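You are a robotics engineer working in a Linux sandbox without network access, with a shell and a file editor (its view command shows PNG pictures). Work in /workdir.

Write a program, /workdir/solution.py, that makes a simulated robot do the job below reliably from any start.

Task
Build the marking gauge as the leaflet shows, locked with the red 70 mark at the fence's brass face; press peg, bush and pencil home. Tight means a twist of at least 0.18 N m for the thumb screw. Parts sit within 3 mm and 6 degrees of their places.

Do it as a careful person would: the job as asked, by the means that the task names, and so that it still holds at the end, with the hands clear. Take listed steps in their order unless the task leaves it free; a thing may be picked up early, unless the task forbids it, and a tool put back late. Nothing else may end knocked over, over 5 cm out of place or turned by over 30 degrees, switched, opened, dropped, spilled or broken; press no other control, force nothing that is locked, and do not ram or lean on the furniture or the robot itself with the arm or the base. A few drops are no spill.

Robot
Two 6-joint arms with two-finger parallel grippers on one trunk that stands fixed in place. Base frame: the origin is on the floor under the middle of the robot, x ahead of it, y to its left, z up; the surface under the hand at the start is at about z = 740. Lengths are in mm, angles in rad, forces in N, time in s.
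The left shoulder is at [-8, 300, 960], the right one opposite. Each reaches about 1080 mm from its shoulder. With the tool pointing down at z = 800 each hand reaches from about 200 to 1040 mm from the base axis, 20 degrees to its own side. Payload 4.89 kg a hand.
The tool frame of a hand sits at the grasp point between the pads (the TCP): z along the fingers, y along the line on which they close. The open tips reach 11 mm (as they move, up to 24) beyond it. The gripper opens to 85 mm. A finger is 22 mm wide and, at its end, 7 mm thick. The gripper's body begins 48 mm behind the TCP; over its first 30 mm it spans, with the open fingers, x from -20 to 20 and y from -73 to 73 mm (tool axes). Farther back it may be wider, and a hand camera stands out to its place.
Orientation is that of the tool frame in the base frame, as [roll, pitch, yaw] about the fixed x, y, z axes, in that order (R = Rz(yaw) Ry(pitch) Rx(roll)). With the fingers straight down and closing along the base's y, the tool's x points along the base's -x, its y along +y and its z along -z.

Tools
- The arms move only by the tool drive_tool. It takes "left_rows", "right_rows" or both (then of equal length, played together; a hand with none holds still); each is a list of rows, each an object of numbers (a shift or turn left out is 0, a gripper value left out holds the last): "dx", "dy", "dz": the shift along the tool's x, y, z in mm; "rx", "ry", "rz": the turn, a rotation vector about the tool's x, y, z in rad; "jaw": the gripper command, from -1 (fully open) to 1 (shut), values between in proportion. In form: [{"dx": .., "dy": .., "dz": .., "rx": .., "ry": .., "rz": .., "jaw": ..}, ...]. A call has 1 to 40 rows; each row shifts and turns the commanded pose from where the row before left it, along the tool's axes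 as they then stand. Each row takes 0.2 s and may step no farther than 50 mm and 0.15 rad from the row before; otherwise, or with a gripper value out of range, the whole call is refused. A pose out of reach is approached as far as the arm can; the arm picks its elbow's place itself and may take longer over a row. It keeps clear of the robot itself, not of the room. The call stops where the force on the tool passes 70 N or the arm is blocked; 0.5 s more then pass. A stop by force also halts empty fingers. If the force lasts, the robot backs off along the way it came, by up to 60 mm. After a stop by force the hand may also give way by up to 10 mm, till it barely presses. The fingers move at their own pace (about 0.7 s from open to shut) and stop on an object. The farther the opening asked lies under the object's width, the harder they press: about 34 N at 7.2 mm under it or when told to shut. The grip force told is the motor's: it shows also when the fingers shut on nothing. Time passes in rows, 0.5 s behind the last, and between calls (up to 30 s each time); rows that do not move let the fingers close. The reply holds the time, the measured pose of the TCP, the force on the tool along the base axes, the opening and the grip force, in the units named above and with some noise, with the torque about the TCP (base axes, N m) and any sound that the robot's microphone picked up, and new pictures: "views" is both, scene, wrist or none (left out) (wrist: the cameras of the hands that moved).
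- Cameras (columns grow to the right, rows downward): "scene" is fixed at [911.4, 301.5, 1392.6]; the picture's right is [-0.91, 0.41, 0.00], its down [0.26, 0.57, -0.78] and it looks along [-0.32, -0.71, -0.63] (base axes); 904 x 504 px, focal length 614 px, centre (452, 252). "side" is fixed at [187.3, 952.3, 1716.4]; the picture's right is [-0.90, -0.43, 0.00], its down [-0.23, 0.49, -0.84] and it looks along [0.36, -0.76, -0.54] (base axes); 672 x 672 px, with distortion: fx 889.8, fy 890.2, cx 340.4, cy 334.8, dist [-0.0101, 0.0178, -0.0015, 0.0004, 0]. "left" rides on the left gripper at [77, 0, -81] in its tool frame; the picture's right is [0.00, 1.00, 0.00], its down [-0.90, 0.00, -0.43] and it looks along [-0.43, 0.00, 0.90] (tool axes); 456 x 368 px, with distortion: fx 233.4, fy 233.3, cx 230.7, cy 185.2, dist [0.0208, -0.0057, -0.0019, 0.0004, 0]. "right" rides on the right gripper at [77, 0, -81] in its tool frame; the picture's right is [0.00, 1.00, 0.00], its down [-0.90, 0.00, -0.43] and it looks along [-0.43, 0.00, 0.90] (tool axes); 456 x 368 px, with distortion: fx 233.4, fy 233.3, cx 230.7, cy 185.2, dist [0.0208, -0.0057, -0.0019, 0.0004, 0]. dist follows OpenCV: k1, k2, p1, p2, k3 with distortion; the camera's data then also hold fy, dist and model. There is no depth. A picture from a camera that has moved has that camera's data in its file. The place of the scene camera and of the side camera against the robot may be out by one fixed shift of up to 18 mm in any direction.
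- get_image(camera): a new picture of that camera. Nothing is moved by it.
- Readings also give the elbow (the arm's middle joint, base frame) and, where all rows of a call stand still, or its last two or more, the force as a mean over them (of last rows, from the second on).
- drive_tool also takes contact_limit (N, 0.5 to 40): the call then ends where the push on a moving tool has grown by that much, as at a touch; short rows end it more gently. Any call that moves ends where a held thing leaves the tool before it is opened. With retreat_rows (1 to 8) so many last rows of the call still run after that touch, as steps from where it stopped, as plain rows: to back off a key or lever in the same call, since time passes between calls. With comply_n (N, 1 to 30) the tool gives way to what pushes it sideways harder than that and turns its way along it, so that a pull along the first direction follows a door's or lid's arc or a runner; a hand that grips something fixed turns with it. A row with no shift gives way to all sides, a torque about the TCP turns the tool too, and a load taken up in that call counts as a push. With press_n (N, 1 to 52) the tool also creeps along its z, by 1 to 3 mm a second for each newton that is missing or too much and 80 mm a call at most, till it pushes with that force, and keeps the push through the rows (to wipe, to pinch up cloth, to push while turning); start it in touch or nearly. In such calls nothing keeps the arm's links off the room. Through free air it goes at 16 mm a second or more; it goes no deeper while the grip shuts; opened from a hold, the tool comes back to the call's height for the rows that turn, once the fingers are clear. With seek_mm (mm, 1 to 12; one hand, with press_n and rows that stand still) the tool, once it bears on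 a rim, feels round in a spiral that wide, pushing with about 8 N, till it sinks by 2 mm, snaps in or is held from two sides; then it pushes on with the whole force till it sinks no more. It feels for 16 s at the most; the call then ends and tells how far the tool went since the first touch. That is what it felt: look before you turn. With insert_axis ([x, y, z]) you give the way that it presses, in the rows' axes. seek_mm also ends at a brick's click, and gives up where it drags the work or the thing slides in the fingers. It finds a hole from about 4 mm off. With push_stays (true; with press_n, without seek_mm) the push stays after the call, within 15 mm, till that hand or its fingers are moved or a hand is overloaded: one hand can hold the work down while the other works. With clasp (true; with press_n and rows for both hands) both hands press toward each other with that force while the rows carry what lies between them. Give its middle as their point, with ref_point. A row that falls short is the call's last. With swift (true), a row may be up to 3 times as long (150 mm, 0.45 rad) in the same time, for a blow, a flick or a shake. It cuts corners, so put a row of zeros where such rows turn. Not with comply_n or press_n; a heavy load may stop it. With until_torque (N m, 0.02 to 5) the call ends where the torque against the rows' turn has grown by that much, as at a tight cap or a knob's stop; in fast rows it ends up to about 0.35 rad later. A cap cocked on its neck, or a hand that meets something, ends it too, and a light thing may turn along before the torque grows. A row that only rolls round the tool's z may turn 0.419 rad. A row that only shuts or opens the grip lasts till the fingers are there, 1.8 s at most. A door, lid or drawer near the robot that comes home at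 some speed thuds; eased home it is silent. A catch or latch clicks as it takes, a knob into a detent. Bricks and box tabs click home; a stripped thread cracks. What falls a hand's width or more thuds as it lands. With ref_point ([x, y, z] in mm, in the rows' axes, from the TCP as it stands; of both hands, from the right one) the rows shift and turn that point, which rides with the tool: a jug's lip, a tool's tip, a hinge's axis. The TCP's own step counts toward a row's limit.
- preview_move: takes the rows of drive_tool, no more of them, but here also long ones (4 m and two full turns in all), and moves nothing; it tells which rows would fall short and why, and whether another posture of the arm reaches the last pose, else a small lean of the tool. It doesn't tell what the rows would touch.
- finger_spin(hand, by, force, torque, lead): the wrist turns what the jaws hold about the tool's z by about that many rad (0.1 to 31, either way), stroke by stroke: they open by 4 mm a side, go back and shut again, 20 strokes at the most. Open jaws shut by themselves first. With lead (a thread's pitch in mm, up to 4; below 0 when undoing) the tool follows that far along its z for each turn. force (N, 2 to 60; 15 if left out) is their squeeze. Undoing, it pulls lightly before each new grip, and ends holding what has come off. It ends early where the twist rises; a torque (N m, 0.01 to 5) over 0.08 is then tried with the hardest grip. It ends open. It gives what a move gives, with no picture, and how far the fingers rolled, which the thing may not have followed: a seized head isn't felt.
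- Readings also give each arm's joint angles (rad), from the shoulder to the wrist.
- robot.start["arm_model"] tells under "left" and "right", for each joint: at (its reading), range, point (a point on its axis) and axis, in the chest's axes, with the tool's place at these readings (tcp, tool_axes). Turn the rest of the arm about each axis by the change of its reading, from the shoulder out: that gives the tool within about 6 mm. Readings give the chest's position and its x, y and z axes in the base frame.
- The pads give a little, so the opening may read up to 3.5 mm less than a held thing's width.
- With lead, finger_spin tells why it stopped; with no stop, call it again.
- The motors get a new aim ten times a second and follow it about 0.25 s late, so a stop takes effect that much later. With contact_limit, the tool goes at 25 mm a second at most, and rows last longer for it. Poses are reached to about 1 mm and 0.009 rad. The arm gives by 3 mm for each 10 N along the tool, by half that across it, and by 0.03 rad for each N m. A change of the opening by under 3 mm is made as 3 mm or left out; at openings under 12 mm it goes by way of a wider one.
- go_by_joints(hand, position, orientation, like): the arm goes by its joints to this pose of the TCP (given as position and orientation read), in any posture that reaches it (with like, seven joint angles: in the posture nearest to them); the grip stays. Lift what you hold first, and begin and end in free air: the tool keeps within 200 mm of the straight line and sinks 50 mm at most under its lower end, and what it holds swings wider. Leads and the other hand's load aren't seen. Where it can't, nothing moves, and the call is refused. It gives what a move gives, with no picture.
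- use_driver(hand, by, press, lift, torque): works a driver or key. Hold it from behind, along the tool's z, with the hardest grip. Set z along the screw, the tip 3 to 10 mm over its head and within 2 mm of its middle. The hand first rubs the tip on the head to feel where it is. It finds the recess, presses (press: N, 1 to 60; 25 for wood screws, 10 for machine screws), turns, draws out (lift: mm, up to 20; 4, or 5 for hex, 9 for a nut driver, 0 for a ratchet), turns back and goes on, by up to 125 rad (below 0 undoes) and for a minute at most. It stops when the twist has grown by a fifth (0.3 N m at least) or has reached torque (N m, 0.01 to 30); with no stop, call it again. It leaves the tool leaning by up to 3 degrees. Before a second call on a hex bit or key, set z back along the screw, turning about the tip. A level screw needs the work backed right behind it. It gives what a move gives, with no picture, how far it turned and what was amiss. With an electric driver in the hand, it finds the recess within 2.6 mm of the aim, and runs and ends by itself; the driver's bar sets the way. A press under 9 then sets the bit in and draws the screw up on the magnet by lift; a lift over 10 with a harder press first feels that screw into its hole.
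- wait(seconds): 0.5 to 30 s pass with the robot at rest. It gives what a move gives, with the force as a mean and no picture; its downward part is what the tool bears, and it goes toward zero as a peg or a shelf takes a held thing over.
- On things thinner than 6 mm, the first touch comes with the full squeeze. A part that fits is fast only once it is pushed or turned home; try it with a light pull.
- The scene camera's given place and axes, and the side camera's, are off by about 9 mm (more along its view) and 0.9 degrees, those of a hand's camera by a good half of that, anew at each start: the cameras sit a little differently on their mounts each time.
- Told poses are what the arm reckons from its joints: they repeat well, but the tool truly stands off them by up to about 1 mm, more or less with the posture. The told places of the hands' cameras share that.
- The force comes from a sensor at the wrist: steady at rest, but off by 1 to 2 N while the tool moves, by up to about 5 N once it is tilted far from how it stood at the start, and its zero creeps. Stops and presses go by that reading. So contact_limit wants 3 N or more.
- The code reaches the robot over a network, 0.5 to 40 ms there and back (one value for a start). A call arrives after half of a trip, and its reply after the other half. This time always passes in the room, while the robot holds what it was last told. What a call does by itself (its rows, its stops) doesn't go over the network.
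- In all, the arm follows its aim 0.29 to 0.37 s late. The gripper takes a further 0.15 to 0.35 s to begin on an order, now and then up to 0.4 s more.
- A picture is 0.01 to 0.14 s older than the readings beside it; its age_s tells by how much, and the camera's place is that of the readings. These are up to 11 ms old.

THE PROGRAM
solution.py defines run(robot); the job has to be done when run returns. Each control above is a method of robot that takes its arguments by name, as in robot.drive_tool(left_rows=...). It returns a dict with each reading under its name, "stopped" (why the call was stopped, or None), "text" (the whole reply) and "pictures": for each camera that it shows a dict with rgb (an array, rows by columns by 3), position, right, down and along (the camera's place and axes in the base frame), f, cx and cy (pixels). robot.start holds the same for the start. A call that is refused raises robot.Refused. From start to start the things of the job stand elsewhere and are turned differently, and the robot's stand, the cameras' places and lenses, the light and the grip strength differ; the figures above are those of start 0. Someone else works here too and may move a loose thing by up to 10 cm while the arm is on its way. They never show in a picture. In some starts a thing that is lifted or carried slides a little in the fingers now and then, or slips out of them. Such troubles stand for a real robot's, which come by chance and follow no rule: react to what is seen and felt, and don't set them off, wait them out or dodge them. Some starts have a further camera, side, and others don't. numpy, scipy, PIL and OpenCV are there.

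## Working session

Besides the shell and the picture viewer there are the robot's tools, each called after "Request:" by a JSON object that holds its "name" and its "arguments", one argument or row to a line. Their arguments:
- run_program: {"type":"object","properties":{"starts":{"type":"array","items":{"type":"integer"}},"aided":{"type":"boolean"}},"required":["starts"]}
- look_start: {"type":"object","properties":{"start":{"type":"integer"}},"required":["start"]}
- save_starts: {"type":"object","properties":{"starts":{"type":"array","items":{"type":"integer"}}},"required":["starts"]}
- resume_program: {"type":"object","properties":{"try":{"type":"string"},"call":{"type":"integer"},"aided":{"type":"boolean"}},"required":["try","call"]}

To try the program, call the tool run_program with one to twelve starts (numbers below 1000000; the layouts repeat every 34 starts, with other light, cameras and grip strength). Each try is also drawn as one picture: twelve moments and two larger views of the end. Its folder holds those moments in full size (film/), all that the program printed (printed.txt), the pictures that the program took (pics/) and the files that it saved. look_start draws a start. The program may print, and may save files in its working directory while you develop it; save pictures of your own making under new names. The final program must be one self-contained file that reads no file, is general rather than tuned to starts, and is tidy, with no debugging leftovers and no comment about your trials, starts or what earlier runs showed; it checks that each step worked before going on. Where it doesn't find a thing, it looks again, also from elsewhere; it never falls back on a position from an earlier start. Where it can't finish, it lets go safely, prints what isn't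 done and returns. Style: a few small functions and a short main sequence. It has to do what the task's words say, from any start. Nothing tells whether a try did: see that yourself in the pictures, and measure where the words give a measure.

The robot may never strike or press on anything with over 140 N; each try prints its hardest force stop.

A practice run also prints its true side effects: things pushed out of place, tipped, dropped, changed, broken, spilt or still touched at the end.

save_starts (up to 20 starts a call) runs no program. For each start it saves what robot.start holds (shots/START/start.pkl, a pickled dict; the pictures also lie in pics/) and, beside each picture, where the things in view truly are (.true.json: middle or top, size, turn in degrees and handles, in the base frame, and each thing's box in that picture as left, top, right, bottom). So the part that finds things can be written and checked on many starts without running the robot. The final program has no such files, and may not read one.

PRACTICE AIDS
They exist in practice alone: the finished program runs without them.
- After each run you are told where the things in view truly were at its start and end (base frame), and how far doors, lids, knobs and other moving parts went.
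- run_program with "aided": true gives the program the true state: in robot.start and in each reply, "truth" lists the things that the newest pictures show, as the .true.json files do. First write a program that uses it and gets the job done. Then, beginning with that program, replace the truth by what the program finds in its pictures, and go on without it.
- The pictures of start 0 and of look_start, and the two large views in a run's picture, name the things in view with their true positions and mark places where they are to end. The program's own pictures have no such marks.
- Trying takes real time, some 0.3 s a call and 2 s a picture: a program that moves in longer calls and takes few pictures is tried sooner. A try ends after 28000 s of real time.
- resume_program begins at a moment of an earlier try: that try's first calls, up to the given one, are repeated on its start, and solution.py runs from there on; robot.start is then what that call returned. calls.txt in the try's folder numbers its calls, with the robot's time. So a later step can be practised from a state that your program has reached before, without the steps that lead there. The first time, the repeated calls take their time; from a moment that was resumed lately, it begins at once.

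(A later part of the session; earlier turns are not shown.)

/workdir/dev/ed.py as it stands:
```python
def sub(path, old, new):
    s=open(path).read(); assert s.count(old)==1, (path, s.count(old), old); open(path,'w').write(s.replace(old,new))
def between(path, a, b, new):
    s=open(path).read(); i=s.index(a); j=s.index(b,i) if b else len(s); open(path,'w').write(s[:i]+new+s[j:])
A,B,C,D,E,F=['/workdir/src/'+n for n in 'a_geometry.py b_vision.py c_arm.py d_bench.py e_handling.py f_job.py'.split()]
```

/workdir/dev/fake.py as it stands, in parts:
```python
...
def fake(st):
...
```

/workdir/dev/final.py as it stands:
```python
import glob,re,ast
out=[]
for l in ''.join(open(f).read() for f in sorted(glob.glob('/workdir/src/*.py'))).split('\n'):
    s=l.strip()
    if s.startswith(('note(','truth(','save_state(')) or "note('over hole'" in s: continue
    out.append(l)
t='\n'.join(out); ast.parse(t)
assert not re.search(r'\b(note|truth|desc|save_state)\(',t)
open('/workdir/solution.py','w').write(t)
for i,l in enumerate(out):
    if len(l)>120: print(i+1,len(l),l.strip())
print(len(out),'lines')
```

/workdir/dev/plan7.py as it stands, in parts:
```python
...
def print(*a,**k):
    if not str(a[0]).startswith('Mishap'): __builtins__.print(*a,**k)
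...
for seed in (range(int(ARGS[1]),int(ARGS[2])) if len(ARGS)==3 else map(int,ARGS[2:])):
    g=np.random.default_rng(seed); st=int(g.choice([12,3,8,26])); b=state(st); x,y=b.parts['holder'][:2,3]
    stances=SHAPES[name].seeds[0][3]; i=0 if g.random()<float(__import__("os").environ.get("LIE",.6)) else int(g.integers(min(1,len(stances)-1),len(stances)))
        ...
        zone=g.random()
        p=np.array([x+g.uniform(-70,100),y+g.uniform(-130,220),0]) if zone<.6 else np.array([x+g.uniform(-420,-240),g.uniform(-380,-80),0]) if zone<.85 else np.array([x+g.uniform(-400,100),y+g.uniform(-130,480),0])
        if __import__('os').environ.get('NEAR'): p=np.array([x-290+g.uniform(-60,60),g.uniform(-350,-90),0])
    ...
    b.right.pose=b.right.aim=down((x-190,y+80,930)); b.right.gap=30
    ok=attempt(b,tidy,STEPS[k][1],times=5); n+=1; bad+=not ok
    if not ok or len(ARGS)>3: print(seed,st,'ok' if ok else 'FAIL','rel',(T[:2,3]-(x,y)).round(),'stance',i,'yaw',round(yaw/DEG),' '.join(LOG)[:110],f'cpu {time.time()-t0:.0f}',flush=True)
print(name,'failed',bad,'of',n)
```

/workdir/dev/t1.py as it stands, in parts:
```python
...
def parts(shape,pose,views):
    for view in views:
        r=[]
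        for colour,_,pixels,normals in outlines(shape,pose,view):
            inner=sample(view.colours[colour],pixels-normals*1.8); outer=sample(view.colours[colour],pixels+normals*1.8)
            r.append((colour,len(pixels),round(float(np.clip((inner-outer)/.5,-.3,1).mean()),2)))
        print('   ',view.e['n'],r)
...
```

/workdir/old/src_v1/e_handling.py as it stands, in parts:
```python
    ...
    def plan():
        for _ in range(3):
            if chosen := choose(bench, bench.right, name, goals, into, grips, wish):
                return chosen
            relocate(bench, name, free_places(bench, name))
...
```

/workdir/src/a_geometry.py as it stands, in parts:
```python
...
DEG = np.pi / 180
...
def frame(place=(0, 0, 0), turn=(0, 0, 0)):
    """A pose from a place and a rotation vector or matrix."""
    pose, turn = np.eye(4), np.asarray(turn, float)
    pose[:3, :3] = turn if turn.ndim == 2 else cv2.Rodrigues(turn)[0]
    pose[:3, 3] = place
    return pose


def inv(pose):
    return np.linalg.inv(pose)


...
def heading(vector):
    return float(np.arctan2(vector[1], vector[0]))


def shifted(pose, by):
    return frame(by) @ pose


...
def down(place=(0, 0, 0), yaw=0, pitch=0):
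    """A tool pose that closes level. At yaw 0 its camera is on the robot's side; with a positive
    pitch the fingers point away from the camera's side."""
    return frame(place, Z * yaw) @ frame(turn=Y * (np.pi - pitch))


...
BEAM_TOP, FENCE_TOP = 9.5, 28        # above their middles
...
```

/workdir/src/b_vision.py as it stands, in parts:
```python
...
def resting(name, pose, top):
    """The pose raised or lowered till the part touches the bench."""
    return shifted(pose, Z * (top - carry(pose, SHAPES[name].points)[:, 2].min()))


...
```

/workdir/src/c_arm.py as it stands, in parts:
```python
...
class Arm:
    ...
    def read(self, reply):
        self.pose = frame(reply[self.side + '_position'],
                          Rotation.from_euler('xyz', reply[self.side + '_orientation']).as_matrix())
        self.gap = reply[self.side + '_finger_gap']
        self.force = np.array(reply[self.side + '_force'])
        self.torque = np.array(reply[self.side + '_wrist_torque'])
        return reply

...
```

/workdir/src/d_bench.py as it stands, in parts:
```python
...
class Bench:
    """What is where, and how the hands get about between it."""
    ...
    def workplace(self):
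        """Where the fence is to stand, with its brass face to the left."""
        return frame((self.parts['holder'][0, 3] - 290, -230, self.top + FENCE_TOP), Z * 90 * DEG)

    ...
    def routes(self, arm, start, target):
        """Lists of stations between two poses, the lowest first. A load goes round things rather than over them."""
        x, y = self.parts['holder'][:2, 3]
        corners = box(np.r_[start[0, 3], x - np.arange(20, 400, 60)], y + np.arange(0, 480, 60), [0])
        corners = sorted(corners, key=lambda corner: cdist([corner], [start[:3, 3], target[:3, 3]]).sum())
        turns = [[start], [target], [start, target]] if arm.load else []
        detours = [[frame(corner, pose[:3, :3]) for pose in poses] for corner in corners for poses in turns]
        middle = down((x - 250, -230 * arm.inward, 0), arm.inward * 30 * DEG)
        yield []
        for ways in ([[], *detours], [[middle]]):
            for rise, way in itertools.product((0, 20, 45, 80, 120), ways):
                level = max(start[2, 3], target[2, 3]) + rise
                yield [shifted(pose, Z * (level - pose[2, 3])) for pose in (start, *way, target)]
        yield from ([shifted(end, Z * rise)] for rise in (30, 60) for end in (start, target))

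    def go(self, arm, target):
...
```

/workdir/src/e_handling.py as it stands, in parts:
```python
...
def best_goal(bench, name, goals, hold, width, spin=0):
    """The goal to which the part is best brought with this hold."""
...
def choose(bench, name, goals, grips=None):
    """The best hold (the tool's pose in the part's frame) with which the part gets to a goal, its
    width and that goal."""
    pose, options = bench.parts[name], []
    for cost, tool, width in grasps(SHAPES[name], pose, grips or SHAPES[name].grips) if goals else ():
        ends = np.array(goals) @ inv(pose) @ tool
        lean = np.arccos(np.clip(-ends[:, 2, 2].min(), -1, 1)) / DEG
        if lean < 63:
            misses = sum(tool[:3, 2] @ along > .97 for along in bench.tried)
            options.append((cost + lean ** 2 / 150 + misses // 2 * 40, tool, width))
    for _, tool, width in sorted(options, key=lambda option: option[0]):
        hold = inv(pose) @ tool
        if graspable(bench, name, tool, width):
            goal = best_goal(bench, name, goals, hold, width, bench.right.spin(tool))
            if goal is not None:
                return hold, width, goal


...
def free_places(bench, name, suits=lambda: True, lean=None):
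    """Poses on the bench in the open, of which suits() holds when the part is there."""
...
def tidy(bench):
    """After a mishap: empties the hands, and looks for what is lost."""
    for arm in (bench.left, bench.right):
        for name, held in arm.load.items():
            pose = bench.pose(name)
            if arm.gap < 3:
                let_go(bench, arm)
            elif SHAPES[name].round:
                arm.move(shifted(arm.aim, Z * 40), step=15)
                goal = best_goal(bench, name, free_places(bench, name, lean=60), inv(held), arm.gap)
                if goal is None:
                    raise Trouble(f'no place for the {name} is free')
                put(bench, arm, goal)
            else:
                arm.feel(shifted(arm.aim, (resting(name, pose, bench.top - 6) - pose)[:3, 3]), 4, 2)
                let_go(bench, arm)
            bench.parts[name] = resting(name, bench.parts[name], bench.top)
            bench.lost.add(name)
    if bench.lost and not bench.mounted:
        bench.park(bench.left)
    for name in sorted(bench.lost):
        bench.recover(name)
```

```bash
cd /workdir && export OMP_NUM_THREADS=1 && python3 - <<'EOF'
exec(open('dev/ed.py').read())
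sub(D,"""        yield from ([shifted(end, Z * rise)] for rise in (30, 60) for end in (start, target))
""","")
EOF
sed -i "s/' '.join(LOG)\[:110\]/' '.join(LOG).replace('TROUBLE','!').replace('for the right arm','').replace('found where it can be gripped','grippable')[:110 if len(ARGS)==3 else 500]/; s/STEPS\[k\]\[1\],times=5)/STEPS[k][1],times=5 if len(ARGS)==3 else 14)/" dev/plan7.py
(NEAR=1 timeout 570 sh -c "python3 dev/plan7.py screw x 222 222" > /tmp/c1.txt 2>&1 & NEAR=1 timeout 570 sh -c "python3 dev/plan7.py screw x 246 246" > /tmp/c2.txt 2>&1; wait); cat /tmp/c1.txt /tmp/c2.txt | grep -v "^    up" | sed 's/np.float64//g; s/ cpu.*//' | awk '!s[$0]++' | cut -c1-560
```

```text
  GO [] [ 445.  -230.   899.7] [  0.   0. -10.] -> [ 331.9 -185.3  793.3] [ 8.2 -2.7 -5. ] spin 0.14 -2.24 rooms [(28.1), (32.1)] strain [(0.6), (0.99)]
222 3 FAIL rel [-340.  297.] stance 2 yaw 192 screw(60,26) ! no free way  screw(60,26) ! no free way  screw(60,26) ! no free way  screw(60,26) ! no free way  screw(60,26) ! no free way  screw(60,26) ! no free way  screw(60,26) ! no free way  screw(60,26) ! no free way  screw(60,26) ! no free way  screw(60,26) ! no free way  screw(60,26) ! no free way  screw(60,26) ! no free way  screw(60,26) ! no free way  screw(60,26) ! no free way 
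screw failed 2 of 2
  GO ['screw'] [ 501.4 -137.   783.5] [ 0.9  4.9 -8.7] -> [ 674.4 -310.7  783.5] [-3.5  3.5 -8.7] spin 1.86 0.56 rooms [(3.4), (16.5)] strain [(0.65), (0.74)]
246 8 FAIL rel [-324.  372.] stance 0 yaw 350 ! the screw is not grippable screw(30,40) ! no free way  ! no place for the screw is free ! no place for the screw is free ! no place for the screw is free ! no place for the screw is free ! no place for the screw is free ! no place for the screw is free ! no place for the screw is free ! no place for the screw is free ! no place for the screw is free ! no place for the screw is free ! no place for the screw is free ! no place for the screw is free
```

```bash
cd /workdir && export OMP_NUM_THREADS=1 && grep -n "lean < 63" -B3 -A4 src/e_handling.py && grep -n "lean=60" -B4 -A5 src/e_handling.py && python3 - <<'EOF'
exec(open('dev/ed.py').read())
sub(E,"""        if lean < 63:
            misses = sum(tool[:3, 2] @ along > .97 for along in bench.tried)
""","""        misses = sum(tool[:3, 2] @ along > .97 for along in bench.tried)
        if lean < 63 and misses < 4:
""")
sub(E,"""                goal = best_goal(bench, name, free_places(bench, name, lean=60), inv(held), arm.gap)
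""","""                places = free_places(bench, name, lean=60) + free_places(bench, name)
                goal = best_goal(bench, name, places, inv(held), arm.gap)
""")
EOF
(NEAR=1 timeout 570 sh -c "python3 dev/plan7.py screw x 222 222" > /tmp/c1.txt 2>&1 & NEAR=1 timeout 570 sh -c "python3 dev/plan7.py screw x 246 246" > /tmp/c2.txt 2>&1; wait); cat /tmp/c1.txt /tmp/c2.txt | grep -v "^    up" | sed 's/np.float64//g; s/ cpu.*//' | awk '!s[$0]++' | cut -c1-400
```

```text
66-    for cost, tool, width in grasps(SHAPES[name], pose, grips or SHAPES[name].grips) if goals else ():
67-        ends = np.array(goals) @ inv(pose) @ tool
68-        lean = np.arccos(np.clip(-ends[:, 2, 2].min(), -1, 1)) / DEG
69:        if lean < 63:
70-            misses = sum(tool[:3, 2] @ along > .97 for along in bench.tried)
71-            options.append((cost + lean ** 2 / 150 + misses // 2 * 40, tool, width))
72-    for _, tool, width in sorted(options, key=lambda option: option[0]):
73-        hold = inv(pose) @ tool
229-            if arm.gap < 3:
230-                let_go(bench, arm)
231-            elif SHAPES[name].round:
232-                arm.move(shifted(arm.aim, Z * 40), step=15)
233:                goal = best_goal(bench, name, free_places(bench, name, lean=60), inv(held), arm.gap)
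234-                if goal is None:
235-                    raise Trouble(f'no place for the {name} is free')
236-                put(bench, arm, goal)
237-            else:
238-                arm.feel(shifted(arm.aim, (resting(name, pose, bench.top - 6) - pose)[:3, 3]), 4, 2)
  GO [] [ 445.  -230.   899.7] [  0.   0. -10.] -> [ 331.9 -185.3  793.3] [ 8.2 -2.7 -5. ] spin 0.14 -2.24 rooms [(28.1), (32.1)] strain [(0.6), (0.99)]
222 3 ok rel [-340.  297.] stance 2 yaw 192 screw(60,26) ! no free way  screw(60,26) ! no free way  screw(60,26) ! no free way  screw(60,26) ! no free way  screw(0,26) screw(60,26) screw(45,26)
screw failed 0 of 2
  GO ['screw'] [ 501.4 -137.   783.5] [ 0.9  4.9 -8.7] -> [ 674.4 -310.7  783.5] [-3.5  3.5 -8.7] spin 1.86 0.56 rooms [(3.4), (16.5)] strain [(0.65), (0.74)]
246 8 ok rel [-324.  372.] stance 0 yaw 350 ! the screw is not grippable screw(30,40) ! no free way  screw(30,26)
```

```bash
cd /workdir && export OMP_NUM_THREADS=1 && sed -i 's/st=int(g.choice(\[12,3,8,26\]))/st=int(g.choice([12,3,8,26] if seed<1000 else [12,3,8,26,21,1,5,29]))/; s/x+g.uniform(-420,-240),g.uniform(-380,-80)/x+g.uniform(-410,-200),g.uniform(-420,-140)/; s/times=5 if len/times=7 if len/' dev/plan7.py
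(timeout 1700 sh -c "python3 dev/plan7.py bush 1000 1110; python3 dev/plan7.py peg 1200 1260" > /tmp/c1.txt 2>&1 & timeout 1700 sh -c "python3 dev/plan7.py screw 1300 1410; python3 dev/plan7.py pencil 1500 1560" > /tmp/c2.txt 2>&1; wait); cat /tmp/c1.txt /tmp/c2.txt | cut -c1-170
```

```text
Still running in the background as job /tmp/bash_jobs.1000/bafac980d7b6 (pid 13307).
```

```bash
cat /tmp/bash_jobs.1000/bafac980d7b6/stdout | sed 's/! the [a-z]* is not grippable/NG/g'
```

```text
bush failed 0 of 110
1201 29 FAIL rel [ 99. -15.] stance 0 yaw 65 NG NG NG NG !  cpu 148
1221 8 FAIL rel [ 99. -43.] stance 0 yaw 92 NG NG NG NG !  cpu 180
1231 26 FAIL rel [ 32. -16.] stance 0 yaw 57 NG NG NG NG !  cpu 183
peg failed 3 of 60
1317 21 FAIL rel [-301.  454.] stance 0 yaw 188 NG NG NG ! the screw is not grip cpu 139
screw failed 1 of 110
1507 21 FAIL rel [74. 14.] stance 0 yaw 208 NG NG NG ! the pencil is not  cpu 111
1519 8 FAIL rel [  -6. -119.] stance 0 yaw 14 NG NG NG ! the pencil is not  cpu 131
1538 26 FAIL rel [-297.  355.] stance 0 yaw 321 NG NG NG ! the pencil is not  cpu 163
1544 26 FAIL rel [-218. -124.] stance 0 yaw 17 NG NG NG ! the pencil is not  cpu 151
pencil failed 4 of 60
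```

```bash
cd /workdir && python3 dev/final.py && diff old/solution_v7.py solution.py; awk 'length>120' solution.py | wc -l; python3 -m pyflakes solution.py 2>/dev/null; cp solution.py old/solution_v8.py; cp -r src old/src_v8
```

```text
1396 lines
705c705
<         return frame((self.parts['holder'][0, 3] - 330, -230, self.top + FENCE_TOP), Z * 90 * DEG)
---
>         return frame((self.parts['holder'][0, 3] - 290, -230, self.top + FENCE_TOP), Z * 90 * DEG)
767c767
<             return self.room(arm, pose, limit=limit) > min(wish, *near)
---
>             return self.room(arm, pose, limit=limit + excess) > min(wish, *near)
770c770
<         limit = max(1, arm.links(start)[1], arm.links(target)[1]) + .005
---
>         limit = max(1, arm.links(start)[1], arm.links(target)[1])
772c772
<         for wish, slack in ((5 if arm.load else 12, 1), (3, 3)):
---
>         for wish, slack, excess in ((5 if arm.load else 12, 1, .005), (3, 3, .04)):
941,942c941,942
<         if lean < 63:
<             misses = sum(tool[:3, 2] @ along > .97 for along in bench.tried)
---
>         misses = sum(tool[:3, 2] @ along > .97 for along in bench.tried)
>         if lean < 63 and misses < 4:
1051c1051
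<     if (name in bench.lost or abs(apart) < 120) and abs((shifted(gauge, by) - bench.workplace())[0, 3]) < 115:
---
>     if (name in bench.lost or abs(apart) < 120) and -115 < (shifted(gauge, by) - bench.workplace())[0, 3] < 65:
1065c1065,1068
<             bring_out(bench, name, free_places(bench, name, direct, 90 if rolled else None))
---
>             places = free_places(bench, name, direct, 90 if rolled else None)
>             if bench.parts[name][2, 2] < -.9 and not choose(bench, name, places):   # on its head, with no room to turn
>                 bring_out(bench, name, free_places(bench, name, lean=180))
>             bring_out(bench, name, places)
1099c1102,1103
<                 goal = best_goal(bench, name, free_places(bench, name, lean=60), inv(held), arm.gap)
---
>                 places = free_places(bench, name, lean=60) + free_places(bench, name)
>                 goal = best_goal(bench, name, places, inv(held), arm.gap)
0
```

Request:
{"name": "run_program", "arguments": {
  "starts": [194,195,196,197,198,199,200,201,202,203,204,205]
}}

```text
start 194: the program ran to its end; ended at 671 s after 432 calls; force stops 0; side effects: none; picture: runs/051_start194/film.png
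truly, at the start (base frame, mm): gauge fence middle [736.0, -328.0, 768.0], turned 80.0 degrees; gauge beam middle [602.0, -248.0, 749.0], turned -121.0 degrees; thumb screw middle [574.0, -472.0, 753.0], turned -142.0 degrees; stop peg middle [735.0, -553.0, 775.0], turned -90.0 degrees; pencil bush middle [626.0, -492.0, 750.0], turned -139.0 degrees; pencil stub middle [734.0, -510.0, 786.0], turned -90.0 degrees; handle knob middle [530.0, -10.0, 751.0], turned -90.0 degrees; orange nail tin middle [600.0, -48.0, 769.0], turned -113.0 degrees; yellow nail tin middle [600.0, 30.0, 769.0], turned -130.0 degrees; black nail tin middle [678.0, -48.0, 769.0], turned -79.0 degrees; white nail tin middle [678.0, 30.0, 769.0], turned -96.0 degrees; blue nail tin middle [756.0, -48.0, 769.0], turned -45.0 degrees; red nail tin middle [756.0, 30.0, 769.0], turned -62.0 degrees
truly, at the end (base frame, mm): gauge fence middle [444.0, -232.0, 768.0], turned -90.0 degrees; gauge beam middle [444.0, -232.0, 767.0], turned -90.0 degrees; thumb screw middle [444.0, -232.0, 797.0], turned -141.0 degrees; stop peg middle [443.0, -147.0, 776.0], turned 60.0 degrees; pencil bush middle [445.0, -317.0, 773.0], turned -149.0 degrees; pencil stub middle [445.0, -317.0, 788.0], turned -94.0 degrees; handle knob middle [530.0, -10.0, 751.0], turned -90.0 degrees; orange nail tin middle [600.0, -48.0, 769.0], turned -113.0 degrees; yellow nail tin middle [600.0, 30.0, 769.0], turned -130.0 degrees; black nail tin middle [678.0, -48.0, 769.0], turned -79.0 degrees; white nail tin middle [678.0, 30.0, 769.0], turned -96.0 degrees; blue nail tin middle [756.0, -48.0, 769.0], turned -45.0 degrees; red nail tin middle [756.0, 30.0, 769.0], turned -62.0 degrees; tote floor middle [610.0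, 220.0, 747.0], turned -90.0 degrees; long divider middle [735.0, 190.0, 764.0], turned -90.0 degrees; tote side middle [775.0, 190.0, 764.0], turned -90.0 degrees
Mishap: the beam is not where it was.
Mishap: the beam is not where it was.
Mishap: the bush has slipped out of the fingers.

start 195: the program ran to its end; ended at 657 s after 381 calls; force stops 0; side effects: none; picture: runs/051_start195/film.png
truly, at the start (base frame, mm): gauge fence middle [619.0, -181.0, 768.0], turned 163.0 degrees; gauge beam middle [732.0, -116.0, 749.0], turned -123.0 degrees; thumb screw middle [695.0, -312.0, 753.0], turned 160.0 degrees; stop peg middle [785.0, -453.0, 775.0], turned -90.0 degrees; pencil bush middle [702.0, -379.0, 750.0], turned -62.0 degrees; pencil stub middle [784.0, -410.0, 786.0], turned -90.0 degrees; orange nail tin middle [650.0, 52.0, 769.0], turned -113.0 degrees; yellow nail tin middle [650.0, 130.0, 769.0], turned -130.0 degrees; handle knob middle [580.0, 90.0, 751.0], turned -90.0 degrees; black nail tin middle [728.0, 52.0, 769.0], turned -79.0 degrees; white nail tin middle [728.0, 130.0, 769.0], turned -96.0 degrees; blue nail tin middle [806.0, 52.0, 769.0], turned -45.0 degrees; red nail tin middle [806.0, 130.0, 769.0], turned -62.0 degrees; tote floor middle [660.0, 320.0, 747.0], turned -90.0 degrees
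truly, at the end (base frame, mm): gauge fence middle [619.0, -181.0, 768.0], turned 163.0 degrees; gauge beam middle [624.0, -400.0, 749.0], turned 135.0 degrees; thumb screw middle [695.0, -312.0, 753.0], turned 160.0 degrees; stop peg middle [785.0, -453.0, 775.0], turned -90.0 degrees; pencil bush middle [702.0, -379.0, 750.0], turned -62.0 degrees; pencil stub middle [784.0, -410.0, 786.0], turned -90.0 degrees; marking gauge leaflet middle [991.0, -251.0, 873.0], turned -89.0 degrees
Mishap: the beam has slipped out of the fingers.
Mishap: the beam has slipped out of the fingers.
Mishap: the beam has slipped out of the fingers.
Mishap: the beam is not found where it can be gripped.
Mishap: the beam is not found where it can be gripped.
Mishap: the beam is not found where it can be gripped.
Mishap: the beam is not found where it can be gripped.
Mishap: the beam is not found where it can be gripped.
Mishap: the beam is not found where it can be gripped.
Mishap: the beam is not found where it can be gripped.
Mishap: the beam is not found where it can be gripped.
Mishap: the beam has slipped out of the fingers.
Mishap: the beam is not found where it can be gripped.
Mishap: the beam is not found where it can be gripped.
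Not done: beam through the fence; thumb screw tight at the mark; peg; turning the gauge; bush; pencil

start 196: the program ran to its end; ended at 566 s after 355 calls; force stops 0; side effects: none; picture: runs/051_start196/film.png
truly, at the start (base frame, mm): gauge fence middle [670.0, -167.0, 768.0], turned 69.0 degrees; gauge beam middle [579.0, -441.0, 749.0], turned 105.0 degrees; thumb screw middle [758.0, -207.0, 753.0], turned -132.0 degrees; stop peg middle [785.0, -503.0, 775.0], turned -90.0 degrees; pencil bush middle [871.0, -497.0, 750.0], turned -19.0 degrees; pencil stub middle [784.0, -460.0, 786.0], turned -90.0 degrees; orange nail tin middle [650.0, 2.0, 769.0], turned -113.0 degrees; yellow nail tin middle [650.0, 80.0, 769.0], turned -130.0 degrees; handle knob middle [580.0, 40.0, 751.0], turned -90.0 degrees; black nail tin middle [728.0, 2.0, 769.0], turned -79.0 degrees; white nail tin middle [728.0, 80.0, 769.0], turned -96.0 degrees; blue nail tin middle [806.0, 2.0, 769.0], turned -45.0 degrees; red nail tin middle [806.0, 80.0, 769.0], turned -62.0 degrees; tote floor middle [660.0, 270.0, 747.0], turned -90.0 degrees; long divider middle [785.0, 240.0, 764.0], turned -90.0 degrees
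truly, at the end (base frame, mm): gauge fence middle [490.0, -232.0, 768.0], turned -93.0 degrees; gauge beam middle [490.0, -232.0, 767.0], turned -93.0 degrees; thumb screw middle [490.0, -232.0, 797.0], turned 126.0 degrees; stop peg middle [495.0, -147.0, 776.0], turned 27.0 degrees; pencil bush middle [485.0, -317.0, 773.0], turned -4.0 degrees; pencil stub middle [485.0, -317.0, 788.0], turned 177.0 degrees; handle knob middle [580.0, 40.0, 751.0], turned -90.0 degrees; orange nail tin middle [650.0, 2.0, 769.0], turned -113.0 degrees; yellow nail tin middle [650.0, 80.0, 769.0], turned -130.0 degrees; black nail tin middle [728.0, 2.0, 769.0], turned -79.0 degrees; white nail tin middle [728.0, 80.0, 769.0], turned -96.0 degrees; blue nail tin middle [806.0, 2.0, 769.0], turned -45.0 degrees; red nail tin middle [806.0, 80.0, 769.0], turned -62.0 degrees; tote floor middle [660.0, 270.0, 747.0], turned -90.0 degrees

start 197: the program ran to its end; ended at 568 s after 353 calls; force stops 0; side effects: none; picture: runs/051_start197/film.png
truly, at the start (base frame, mm): gauge fence middle [781.0, -291.0, 768.0], turned 1.0 degrees; gauge beam middle [879.0, -243.0, 749.0], turned 98.0 degrees; thumb screw middle [900.0, -561.0, 753.0], turned -40.0 degrees; stop peg middle [835.0, -503.0, 775.0], turned -90.0 degrees; pencil bush middle [759.0, -134.0, 750.0], turned -60.0 degrees; pencil stub middle [834.0, -460.0, 786.0], turned -90.0 degrees; handle knob middle [630.0, 40.0, 751.0], turned -90.0 degrees; orange nail tin middle [700.0, 2.0, 769.0], turned -113.0 degrees; yellow nail tin middle [700.0, 80.0, 769.0], turned -130.0 degrees; black nail tin middle [778.0, 2.0, 769.0], turned -79.0 degrees; white nail tin middle [778.0, 80.0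, 769.0], turned -96.0 degrees; blue nail tin middle [856.0, 2.0, 769.0], turned -45.0 degrees; red nail tin middle [856.0, 80.0, 769.0], turned -62.0 degrees; tote floor middle [710.0, 270.0, 747.0], turned -90.0 degrees
truly, at the end (base frame, mm): gauge fence middle [542.0, -230.0, 768.0], turned -91.0 degrees; gauge beam middle [542.0, -231.0, 767.0], turned -91.0 degrees; thumb screw middle [542.0, -230.0, 797.0], turned -156.0 degrees; stop peg middle [543.0, -146.0, 776.0], turned 29.0 degrees; pencil bush middle [541.0, -316.0, 773.0], turned 164.0 degrees; pencil stub middle [541.0, -316.0, 788.0], turned -172.0 degrees; handle knob middle [630.0, 40.0, 751.0], turned -90.0 degrees; orange nail tin middle [700.0, 2.0, 769.0], turned -113.0 degrees; yellow nail tin middle [700.0, 80.0, 769.0], turned -130.0 degrees; black nail tin middle [778.0, 2.0, 769.0], turned -79.0 degrees; white nail tin middle [778.0, 80.0, 769.0], turned -96.0 degrees; blue nail tin middle [856.0, 2.0, 769.0], turned -45.0 degrees; red nail tin middle [856.0, 80.0, 769.0], turned -62.0 degrees; tote floor middle [710.0, 270.0, 747.0], turned -90.0 degrees

start 198: the program ran to its end; ended at 586 s after 367 calls; force stops 0; side effects: none; picture: runs/051_start198/film.png
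truly, at the start (base frame, mm): gauge fence middle [608.0, -292.0, 768.0], turned -84.0 degrees; gauge beam middle [604.0, -70.0, 749.0], turned 151.0 degrees; thumb screw middle [665.0, -349.0, 753.0], turned 146.0 degrees; stop peg middle [785.0, -453.0, 775.0], turned -90.0 degrees; pencil bush middle [807.0, -177.0, 750.0], turned -66.0 degrees; pencil stub middle [784.0, -410.0, 786.0], turned -90.0 degrees; orange nail tin middle [650.0, 52.0, 769.0], turned -113.0 degrees; handle knob middle [580.0, 90.0, 751.0], turned -90.0 degrees; yellow nail tin middle [650.0, 130.0, 769.0], turned -130.0 degrees; black nail tin middle [728.0, 52.0, 769.0], turned -79.0 degrees; white nail tin middle [728.0, 130.0, 769.0], turned -96.0 degrees; blue nail tin middle [806.0, 52.0, 769.0], turned -45.0 degrees; red nail tin middle [806.0, 130.0, 769.0], turned -62.0 degrees
truly, at the end (base frame, mm): gauge fence middle [494.0, -228.0, 768.0], turned -93.0 degrees; gauge beam middle [494.0, -229.0, 767.0], turned -92.0 degrees; thumb screw middle [494.0, -228.0, 797.0], turned 120.0 degrees; stop peg middle [497.0, -144.0, 776.0], turned 28.0 degrees; pencil bush middle [491.0, -314.0, 773.0], turned 138.0 degrees; pencil stub middle [491.0, -314.0, 788.0], turned -176.0 degrees; orange nail tin middle [650.0, 52.0, 769.0], turned -113.0 degrees; handle knob middle [580.0, 90.0, 751.0], turned -90.0 degrees; yellow nail tin middle [650.0, 130.0, 769.0], turned -130.0 degrees; black nail tin middle [728.0, 52.0, 769.0], turned -79.0 degrees; white nail tin middle [728.0, 130.0, 769.0], turned -96.0 degrees; blue nail tin middle [806.0, 52.0, 769.0], turned -45.0 degrees; red nail tin middle [806.0, 130.0, 769.0], turned -62.0 degrees
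Mishap: the fence is not where it was.
Mishap: the screw has slipped out of the fingers.

start 199: the program ran to its end; ended at 591 s after 371 calls; force stops 0; side effects: none; picture: runs/051_start199/film.png
truly, at the start (base frame, mm): gauge fence middle [557.0, -174.0, 768.0], turned -73.0 degrees; gauge beam middle [555.0, -439.0, 749.0], turned -16.0 degrees; thumb screw middle [746.0, -642.0, 753.0], turned -146.0 degrees; stop peg middle [735.0, -553.0, 775.0], turned -90.0 degrees; pencil bush middle [818.0, -562.0, 750.0], turned -94.0 degrees; pencil stub middle [734.0, -510.0, 786.0], turned -90.0 degrees; handle knob middle [530.0, -10.0, 751.0], turned -90.0 degrees; yellow nail tin middle [600.0, 30.0, 769.0], turned -130.0 degrees; orange nail tin middle [600.0, -48.0, 769.0], turned -113.0 degrees; white nail tin middle [678.0, 30.0, 769.0], turned -96.0 degrees; black nail tin middle [678.0, -48.0, 769.0], turned -79.0 degrees; red nail tin middle [756.0, 30.0, 769.0], turned -62.0 degrees; blue nail tin middle [756.0, -48.0, 769.0], turned -45.0 degrees; tote floor middle [610.0, 220.0, 747.0], turned -90.0 degrees
truly, at the end (base frame, mm): gauge fence middle [441.0, -231.0, 768.0], turned -90.0 degrees; gauge beam middle [442.0, -231.0, 767.0], turned -90.0 degrees; thumb screw middle [441.0, -231.0, 797.0], turned -63.0 degrees; stop peg middle [442.0, -146.0, 776.0], turned 61.0 degrees; pencil bush middle [442.0, -316.0, 773.0], turned -103.0 degrees; pencil stub middle [442.0, -316.0, 788.0], turned -2.0 degrees; handle knob middle [530.0, -10.0, 751.0], turned -90.0 degrees; orange nail tin middle [600.0, -48.0, 769.0], turned -113.0 degrees; yellow nail tin middle [600.0, 30.0, 769.0], turned -130.0 degrees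; black nail tin middle [678.0, -48.0, 769.0], turned -79.0 degrees; white nail tin middle [678.0, 30.0, 769.0], turned -96.0 degrees; blue nail tin middle [756.0, -48.0, 769.0], turned -45.0 degrees; red nail tin middle [756.0, 30.0, 769.0], turned -62.0 degrees; tote floor middle [610.0, 220.0, 747.0], turned -90.0 degrees; long divider middle [735.0, 190.0, 764.0], turned -90.0 degrees; tote side middle [775.0, 190.0, 764.0], turned -90.0 degrees

start 200: the program ran to its end; ended at 583 s after 370 calls; force stops 0; side effects: none; picture: runs/051_start200/film.png
truly, at the start (base frame, mm): gauge fence middle [594.0, -446.0, 768.0], turned -1.0 degrees; gauge beam middle [686.0, -222.0, 749.0], turned 172.0 degrees; thumb screw middle [728.0, -119.0, 753.0], turned -69.0 degrees; stop peg middle [785.0, -453.0, 775.0], turned -90.0 degrees; pencil bush middle [817.0, -259.0, 750.0], turned -103.0 degrees; pencil stub middle [784.0, -410.0, 786.0], turned -90.0 degrees; handle knob middle [580.0, 90.0, 751.0], turned -90.0 degrees; orange nail tin middle [650.0, 52.0, 769.0], turned -113.0 degrees; yellow nail tin middle [650.0, 130.0, 769.0], turned -130.0 degrees; black nail tin middle [728.0, 52.0, 769.0], turned -79.0 degrees; white nail tin middle [728.0, 130.0, 769.0], turned -96.0 degrees
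truly, at the end (base frame, mm): gauge fence middle [492.0, -230.0, 768.0], turned -90.0 degrees; gauge beam middle [492.0, -231.0, 767.0], turned -90.0 degrees; thumb screw middle [492.0, -230.0, 797.0], turned 144.0 degrees; stop peg middle [492.0, -146.0, 776.0], turned 30.0 degrees; pencil bush middle [492.0, -316.0, 773.0], turned 134.0 degrees; pencil stub middle [492.0, -316.0, 788.0], turned -177.0 degrees; handle knob middle [580.0, 90.0, 751.0], turned -90.0 degrees; orange nail tin middle [650.0, 52.0, 769.0], turned -113.0 degrees; yellow nail tin middle [650.0, 130.0, 769.0], turned -130.0 degrees; black nail tin middle [728.0, 52.0, 769.0], turned -79.0 degrees; white nail tin middle [728.0, 130.0, 769.0], turned -96.0 degrees; blue nail tin middle [806.0, 52.0, 769.0], turned -45.0 degrees; red nail tin middle [806.0, 130.0, 769.0], turned -62.0 degrees

start 201: the program ran to its end; ended at 527 s after 339 calls; force stops 0; side effects: none; picture: runs/051_start201/film.png
truly, at the start (base frame, mm): gauge fence middle [539.0, -399.0, 768.0], turned 81.0 degrees; gauge beam middle [755.0, -257.0, 749.0], turned 95.0 degrees; thumb screw middle [756.0, -392.0, 753.0], turned -15.0 degrees; stop peg middle [785.0, -553.0, 775.0], turned -90.0 degrees; pencil bush middle [581.0, -332.0, 750.0], turned -160.0 degrees; pencil stub middle [784.0, -510.0, 786.0], turned -90.0 degrees; handle knob middle [580.0, -10.0, 751.0], turned -90.0 degrees; orange nail tin middle [650.0, -48.0, 769.0], turned -113.0 degrees; yellow nail tin middle [650.0, 30.0, 769.0], turned -130.0 degrees; black nail tin middle [728.0, -48.0, 769.0], turned -79.0 degrees; white nail tin middle [728.0, 30.0, 769.0], turned -96.0 degrees
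truly, at the end (base frame, mm): gauge fence middle [491.0, -232.0, 768.0], turned -90.0 degrees; gauge beam middle [491.0, -232.0, 767.0], turned -90.0 degrees; thumb screw middle [491.0, -232.0, 797.0], turned 142.0 degrees; stop peg middle [492.0, -147.0, 776.0], turned 59.0 degrees; pencil bush middle [491.0, -317.0, 773.0], turned 135.0 degrees; pencil stub middle [491.0, -317.0, 788.0], turned -105.0 degrees; handle knob middle [580.0, -10.0, 751.0], turned -90.0 degrees; orange nail tin middle [650.0, -48.0, 769.0], turned -113.0 degrees; yellow nail tin middle [650.0, 30.0, 769.0], turned -130.0 degrees; black nail tin middle [728.0, -48.0, 769.0], turned -79.0 degrees; white nail tin middle [728.0, 30.0, 769.0], turned -96.0 degrees; blue nail tin middle [806.0, -48.0, 769.0], turned -45.0 degrees; red nail tin middle [806.0, 30.0, 769.0], turned -62.0 degrees; tote floor middle [660.0, 220.0, 747.0], turned -90.0 degrees; long divider middle [785.0, 190.0, 764.0], turned -90.0 degrees
Mishap: the screw is not where it was.

start 202: the program ran to its end; ended at 617 s after 384 calls; force stops 0; side effects: none; picture: runs/051_start202/film.png
truly, at the start (base frame, mm): gauge fence middle [588.0, -381.0, 768.0], turned 120.0 degrees; gauge beam middle [724.0, -219.0, 749.0], turned 136.0 degrees; thumb screw middle [789.0, -333.0, 753.0], turned 1.0 degrees; stop peg middle [735.0, -503.0, 775.0], turned -90.0 degrees; pencil bush middle [782.0, -413.0, 750.0], turned -18.0 degrees; pencil stub middle [734.0, -460.0, 786.0], turned -90.0 degrees; orange nail tin middle [600.0, 2.0, 769.0], turned -113.0 degrees; black nail tin middle [678.0, 2.0, 769.0], turned -79.0 degrees; yellow nail tin middle [600.0, 80.0, 769.0], turned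 -130.0 degrees; handle knob middle [530.0, 40.0, 751.0], turned -90.0 degrees; white nail tin middle [678.0, 80.0, 769.0], turned -96.0 degrees; blue nail tin middle [756.0, 2.0, 769.0], turned -45.0 degrees; red nail tin middle [756.0, 80.0, 769.0], turned -62.0 degrees
truly, at the end (base frame, mm): gauge fence middle [441.0, -231.0, 768.0], turned -89.0 degrees; gauge beam middle [441.0, -232.0, 767.0], turned -89.0 degrees; thumb screw middle [441.0, -231.0, 797.0], turned -25.0 degrees; stop peg middle [440.0, -147.0, 776.0], turned 31.0 degrees; pencil bush middle [442.0, -317.0, 773.0], turned 105.0 degrees; pencil stub middle [442.0, -317.0, 788.0], turned 177.0 degrees; orange nail tin middle [600.0, 2.0, 769.0], turned -113.0 degrees; yellow nail tin middle [600.0, 80.0, 769.0], turned -130.0 degrees; black nail tin middle [678.0, 2.0, 769.0], turned -79.0 degrees; white nail tin middle [678.0, 80.0, 769.0], turned -96.0 degrees; tote floor middle [610.0, 270.0, 747.0], turned -90.0 degrees

start 203: the program ran to its end; ended at 611 s after 394 calls; force stops 0; side effects: none; picture: runs/051_start203/film.png
truly, at the start (base frame, mm): gauge fence middle [594.0, -239.0, 768.0], turned 123.0 degrees; gauge beam middle [693.0, -222.0, 749.0], turned -106.0 degrees; thumb screw middle [617.0, -478.0, 753.0], turned -123.0 degrees; stop peg middle [735.0, -553.0, 775.0], turned -90.0 degrees; pencil bush middle [779.0, -571.0, 750.0], turned -101.0 degrees; pencil stub middle [734.0, -510.0, 786.0], turned -90.0 degrees; orange nail tin middle [600.0, -48.0, 769.0], turned -113.0 degrees; handle knob middle [530.0, -10.0, 751.0], turned -90.0 degrees; yellow nail tin middle [600.0, 30.0, 769.0], turned -130.0 degrees; black nail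 tin middle [678.0, -48.0, 769.0], turned -79.0 degrees; white nail tin middle [678.0, 30.0, 769.0], turned -96.0 degrees; blue nail tin middle [756.0, -48.0, 769.0], turned -45.0 degrees; red nail tin middle [756.0, 30.0, 769.0], turned -62.0 degrees
truly, at the end (base frame, mm): gauge fence middle [446.0, -232.0, 768.0], turned -90.0 degrees; gauge beam middle [446.0, -233.0, 767.0], turned -90.0 degrees; thumb screw middle [446.0, -232.0, 797.0], turned -126.0 degrees; stop peg middle [446.0, -148.0, 776.0], turned 11.0 degrees; pencil bush middle [445.0, -318.0, 773.0], turned 153.0 degrees; pencil stub middle [445.0, -318.0, 788.0], turned -56.0 degrees; handle knob middle [530.0, -10.0, 751.0], turned -90.0 degrees; orange nail tin middle [600.0, -48.0, 769.0], turned -113.0 degrees; yellow nail tin middle [600.0, 30.0, 769.0], turned -130.0 degrees; black nail tin middle [678.0, -48.0, 769.0], turned -79.0 degrees; white nail tin middle [678.0, 30.0, 769.0], turned -96.0 degrees; blue nail tin middle [756.0, -48.0, 769.0], turned -45.0 degrees; red nail tin middle [756.0, 30.0, 769.0], turned -62.0 degrees; tote floor middle [610.0, 220.0, 747.0], turned -90.0 degrees
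Mishap: the bush is not in the fingers.

start 204: the program ran to its end; ended at 720 s after 469 calls; force stops 0; side effects: none; picture: runs/051_start204/film.png
truly, at the start (base frame, mm): gauge fence middle [850.0, -492.0, 768.0], turned 175.0 degrees; gauge beam middle [585.0, -275.0, 749.0], turned -84.0 degrees; thumb screw middle [823.0, -221.0, 753.0], turned 140.0 degrees; stop peg middle [785.0, -453.0, 775.0], turned -90.0 degrees; pencil bush middle [805.0, -122.0, 750.0], turned 68.0 degrees; pencil stub middle [784.0, -410.0, 786.0], turned -90.0 degrees; handle knob middle [580.0, 90.0, 751.0], turned -90.0 degrees; orange nail tin middle [650.0, 52.0, 769.0], turned -113.0 degrees; yellow nail tin middle [650.0, 130.0, 769.0], turned -130.0 degrees; black nail tin middle [728.0, 52.0, 769.0], turned -79.0 degrees; white nail tin middle [728.0, 130.0, 769.0], turned -96.0 degrees
truly, at the end (base frame, mm): gauge fence middle [493.0, -234.0, 768.0], turned -89.0 degrees; gauge beam middle [493.0, -235.0, 767.0], turned -90.0 degrees; thumb screw middle [493.0, -234.0, 797.0], turned -72.0 degrees; stop peg middle [493.0, -150.0, 776.0], turned 30.0 degrees; pencil bush middle [494.0, -320.0, 773.0], turned 14.0 degrees; pencil stub middle [494.0, -320.0, 788.0], turned 179.0 degrees; handle knob middle [580.0, 90.0, 751.0], turned -90.0 degrees; orange nail tin middle [650.0, 52.0, 769.0], turned -113.0 degrees; yellow nail tin middle [650.0, 130.0, 769.0], turned -130.0 degrees; black nail tin middle [728.0, 52.0, 769.0], turned -79.0 degrees; white nail tin middle [728.0, 130.0, 769.0], turned -96.0 degrees; blue nail tin middle [806.0, 52.0, 769.0], turned -45.0 degrees; red nail tin middle [806.0, 130.0, 769.0], turned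 -62.0 degrees
Mishap: the screw is not where it was.
Mishap: the screw has slipped out of the fingers.
Mishap: the bush has slipped out of the fingers.
Mishap: the bush has slipped out of the fingers.
Mishap: the bush has slipped out of the fingers.

start 205: the program ran to its end; ended at 553 s after 350 calls; force stops 0; side effects: none; picture: runs/051_start205/film.png
truly, at the start (base frame, mm): gauge fence middle [563.0, -335.0, 768.0], turned 110.0 degrees; gauge beam middle [787.0, -523.0, 749.0], turned -91.0 degrees; thumb screw middle [661.0, -339.0, 753.0], turned 104.0 degrees; stop peg middle [735.0, -553.0, 775.0], turned -90.0 degrees; pencil bush middle [602.0, -487.0, 750.0], turned -71.0 degrees; pencil stub middle [734.0, -510.0, 786.0], turned -90.0 degrees; orange nail tin middle [600.0, -48.0, 769.0], turned -113.0 degrees; yellow nail tin middle [600.0, 30.0, 769.0], turned -130.0 degrees; handle knob middle [530.0, -10.0, 751.0], turned -90.0 degrees; black nail tin middle [678.0, -48.0, 769.0], turned -79.0 degrees; white nail tin middle [678.0, 30.0, 769.0], turned -96.0 degrees; blue nail tin middle [756.0, -48.0, 769.0], turned -45.0 degrees; red nail tin middle [756.0, 30.0, 769.0], turned -62.0 degrees; tote floor middle [610.0, 220.0, 747.0], turned -90.0 degrees; long divider middle [735.0, 190.0, 764.0], turned -90.0 degrees; tote side middle [775.0, 190.0, 764.0], turned -90.0 degrees
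truly, at the end (base frame, mm): gauge fence middle [445.0, -230.0, 768.0], turned -89.0 degrees; gauge beam middle [445.0, -231.0, 767.0], turned -89.0 degrees; thumb screw middle [445.0, -230.0, 797.0], turned -123.0 degrees; stop peg middle [444.0, -146.0, 776.0], turned 15.0 degrees; pencil bush middle [447.0, -316.0, 773.0], turned -106.0 degrees; pencil stub middle [447.0, -316.0, 788.0], turned -63.0 degrees; handle knob middle [530.0, -10.0, 751.0], turned -90.0 degrees; orange nail tin middle [600.0, -48.0, 769.0], turned -113.0 degrees; yellow nail tin middle [600.0, 30.0, 769.0], turned -130.0 degrees; black nail tin middle [678.0, -48.0, 769.0], turned -79.0 degrees; white nail tin middle [678.0, 30.0, 769.0], turned -96.0 degrees; blue nail tin middle [756.0, -48.0, 769.0], turned -45.0 degrees; red nail tin middle [756.0, 30.0, 769.0], turned -62.0 degrees; tote floor middle [610.0, 220.0, 747.0], turned -90.0 degrees; tote side middle [775.0, 190.0, 764.0], turned -90.0 degrees
```

```bash
cd /workdir && ls runs/051_start195/pics | grep png | sed 's/_.*//' | tr '\n' ' '; echo; awk '{printf "%s:%s ", $1, $2} ' runs/051_start195/calls.txt | cut -c1-10 ; grep get_image runs/051_start195/calls.txt | awk '{printf "%s@%d ", $1, $2}' | cut -c300-1500
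```

```text
000 000 000 000 005 007 010 012 014 017 019 022 025 027 030 032 034 037 039 041 044 046 051 054 056 058 061 063 065 068 074 087 089 091 093 097 109 111 113 115 119 135 137 139 142 146 160 162 165 167 171 185 187 189 191 195 215 217 219 221 225 237 239 241 243 247 263 265 267 269 272 289 291 294 296 299 315 317 319 321 325 336 338 340 342 346 360 362 364 366 370 389 391 394 396 399 412 414 416 418 
1:2.1 2:4.
8 143@263 156@282 158@283 160@285 162@286 165@301 184@327 186@328 188@330 190@332 193@346 204@362 206@364 208@365 210@367 213@381 228@403 230@404 232@406 234@407 237@422 253@445 255@446 257@448 259@449 262@464 277@485 279@487 281@488 283@490 286@505 297@522 299@523 301@525 303@526 306@542 320@559 322@560 324@562 326@563 329@579 348@604 350@606 352@607 354@609 357@624 369@642 371@644 373@645 375@647 
```

View /workdir/runs/051_start195/film.png

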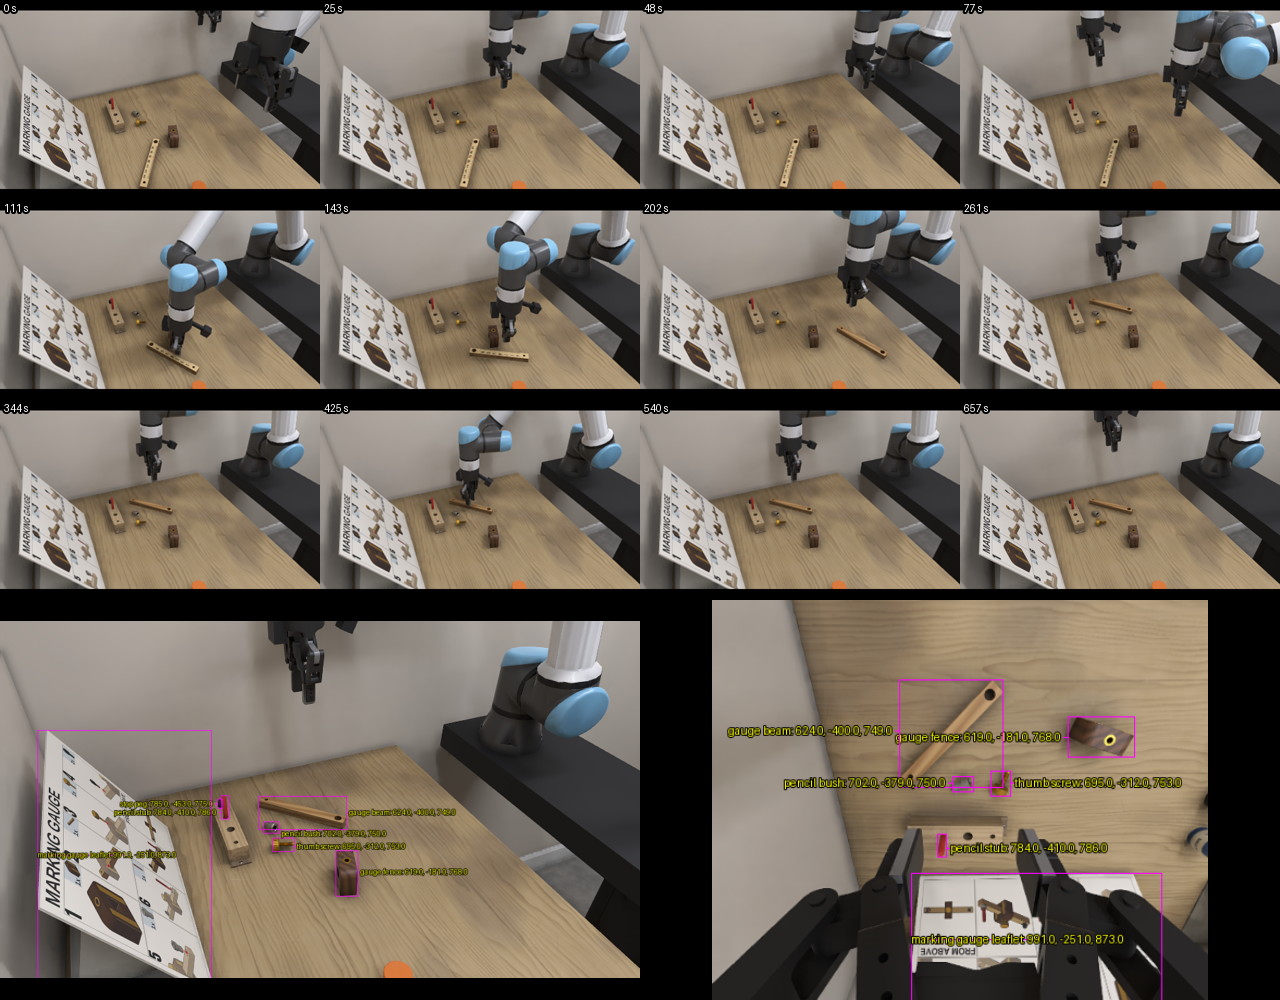

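```bash
cd /workdir && export OMP_NUM_THREADS=1 && cat > dev/plan9.py <<'EOF'
__name__='x'
exec(open('/workdir/dev/plan.py').read())
Bench.recover=lambda s,n:s.lost.discard(n)
b=fake(25); b.robot.Refused=Trouble
b.right.pose=b.right.aim=down((b.parts['holder'][0,3]-100,-380,1000))
goals=[b.workplace()@frame((140,0,BEAM_TOP-FENCE_TOP))]
name='beam'
for place,yaw in (((500,-130,0),100),((500,-130,0),-80),((624,-400,0),135),((624,-400,0),-45)):
    b.parts['beam']=resting('beam',frame(place,Z*yaw*DEG)@frame(turn=X*np.pi),740.)
    pl=free_places(b,name,lambda:choose(b,name,goals),90); al=free_places(b,name,lean=90)
    print(place,yaw,[(p[:2,3].round().tolist(),round(heading(p[:3,1])/DEG)) for p in pl],choose(b,name,pl) is not None,len(al),choose(b,name,al) is not None)
EOF
python3 dev/plan9.py
```

```text
(500, -130, 0) 100 [([625.0, -350.0], -135), ([625.0, -350.0], 180), ([625.0, -350.0], 135), ([625.0, -400.0], -135), ([625.0, -400.0], 180), ([625.0, -400.0], 135), ([675.0, -250.0], 180), ([585.0, -300.0], -135)] False 8 True
(500, -130, 0) -80 [([625.0, -350.0], -135), ([625.0, -350.0], 180), ([625.0, -350.0], 135), ([625.0, -400.0], -135), ([625.0, -400.0], 180), ([625.0, -400.0], 135), ([675.0, -250.0], 180), ([585.0, -300.0], -135)] False 8 True
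(624, -400, 0) 135 [([625.0, -350.0], -135), ([625.0, -350.0], 180), ([625.0, -350.0], 135), ([625.0, -400.0], -135), ([625.0, -400.0], 180), ([625.0, -400.0], 135), ([675.0, -250.0], 180), ([585.0, -300.0], -135)] False 8 False
(624, -400, 0) -45 [([625.0, -350.0], -135), ([625.0, -350.0], 180), ([625.0, -350.0], 135), ([625.0, -400.0], -135), ([625.0, -400.0], 180), ([625.0, -400.0], 135), ([675.0, -250.0], 180), ([585.0, -300.0], -135)] False 8 True
```

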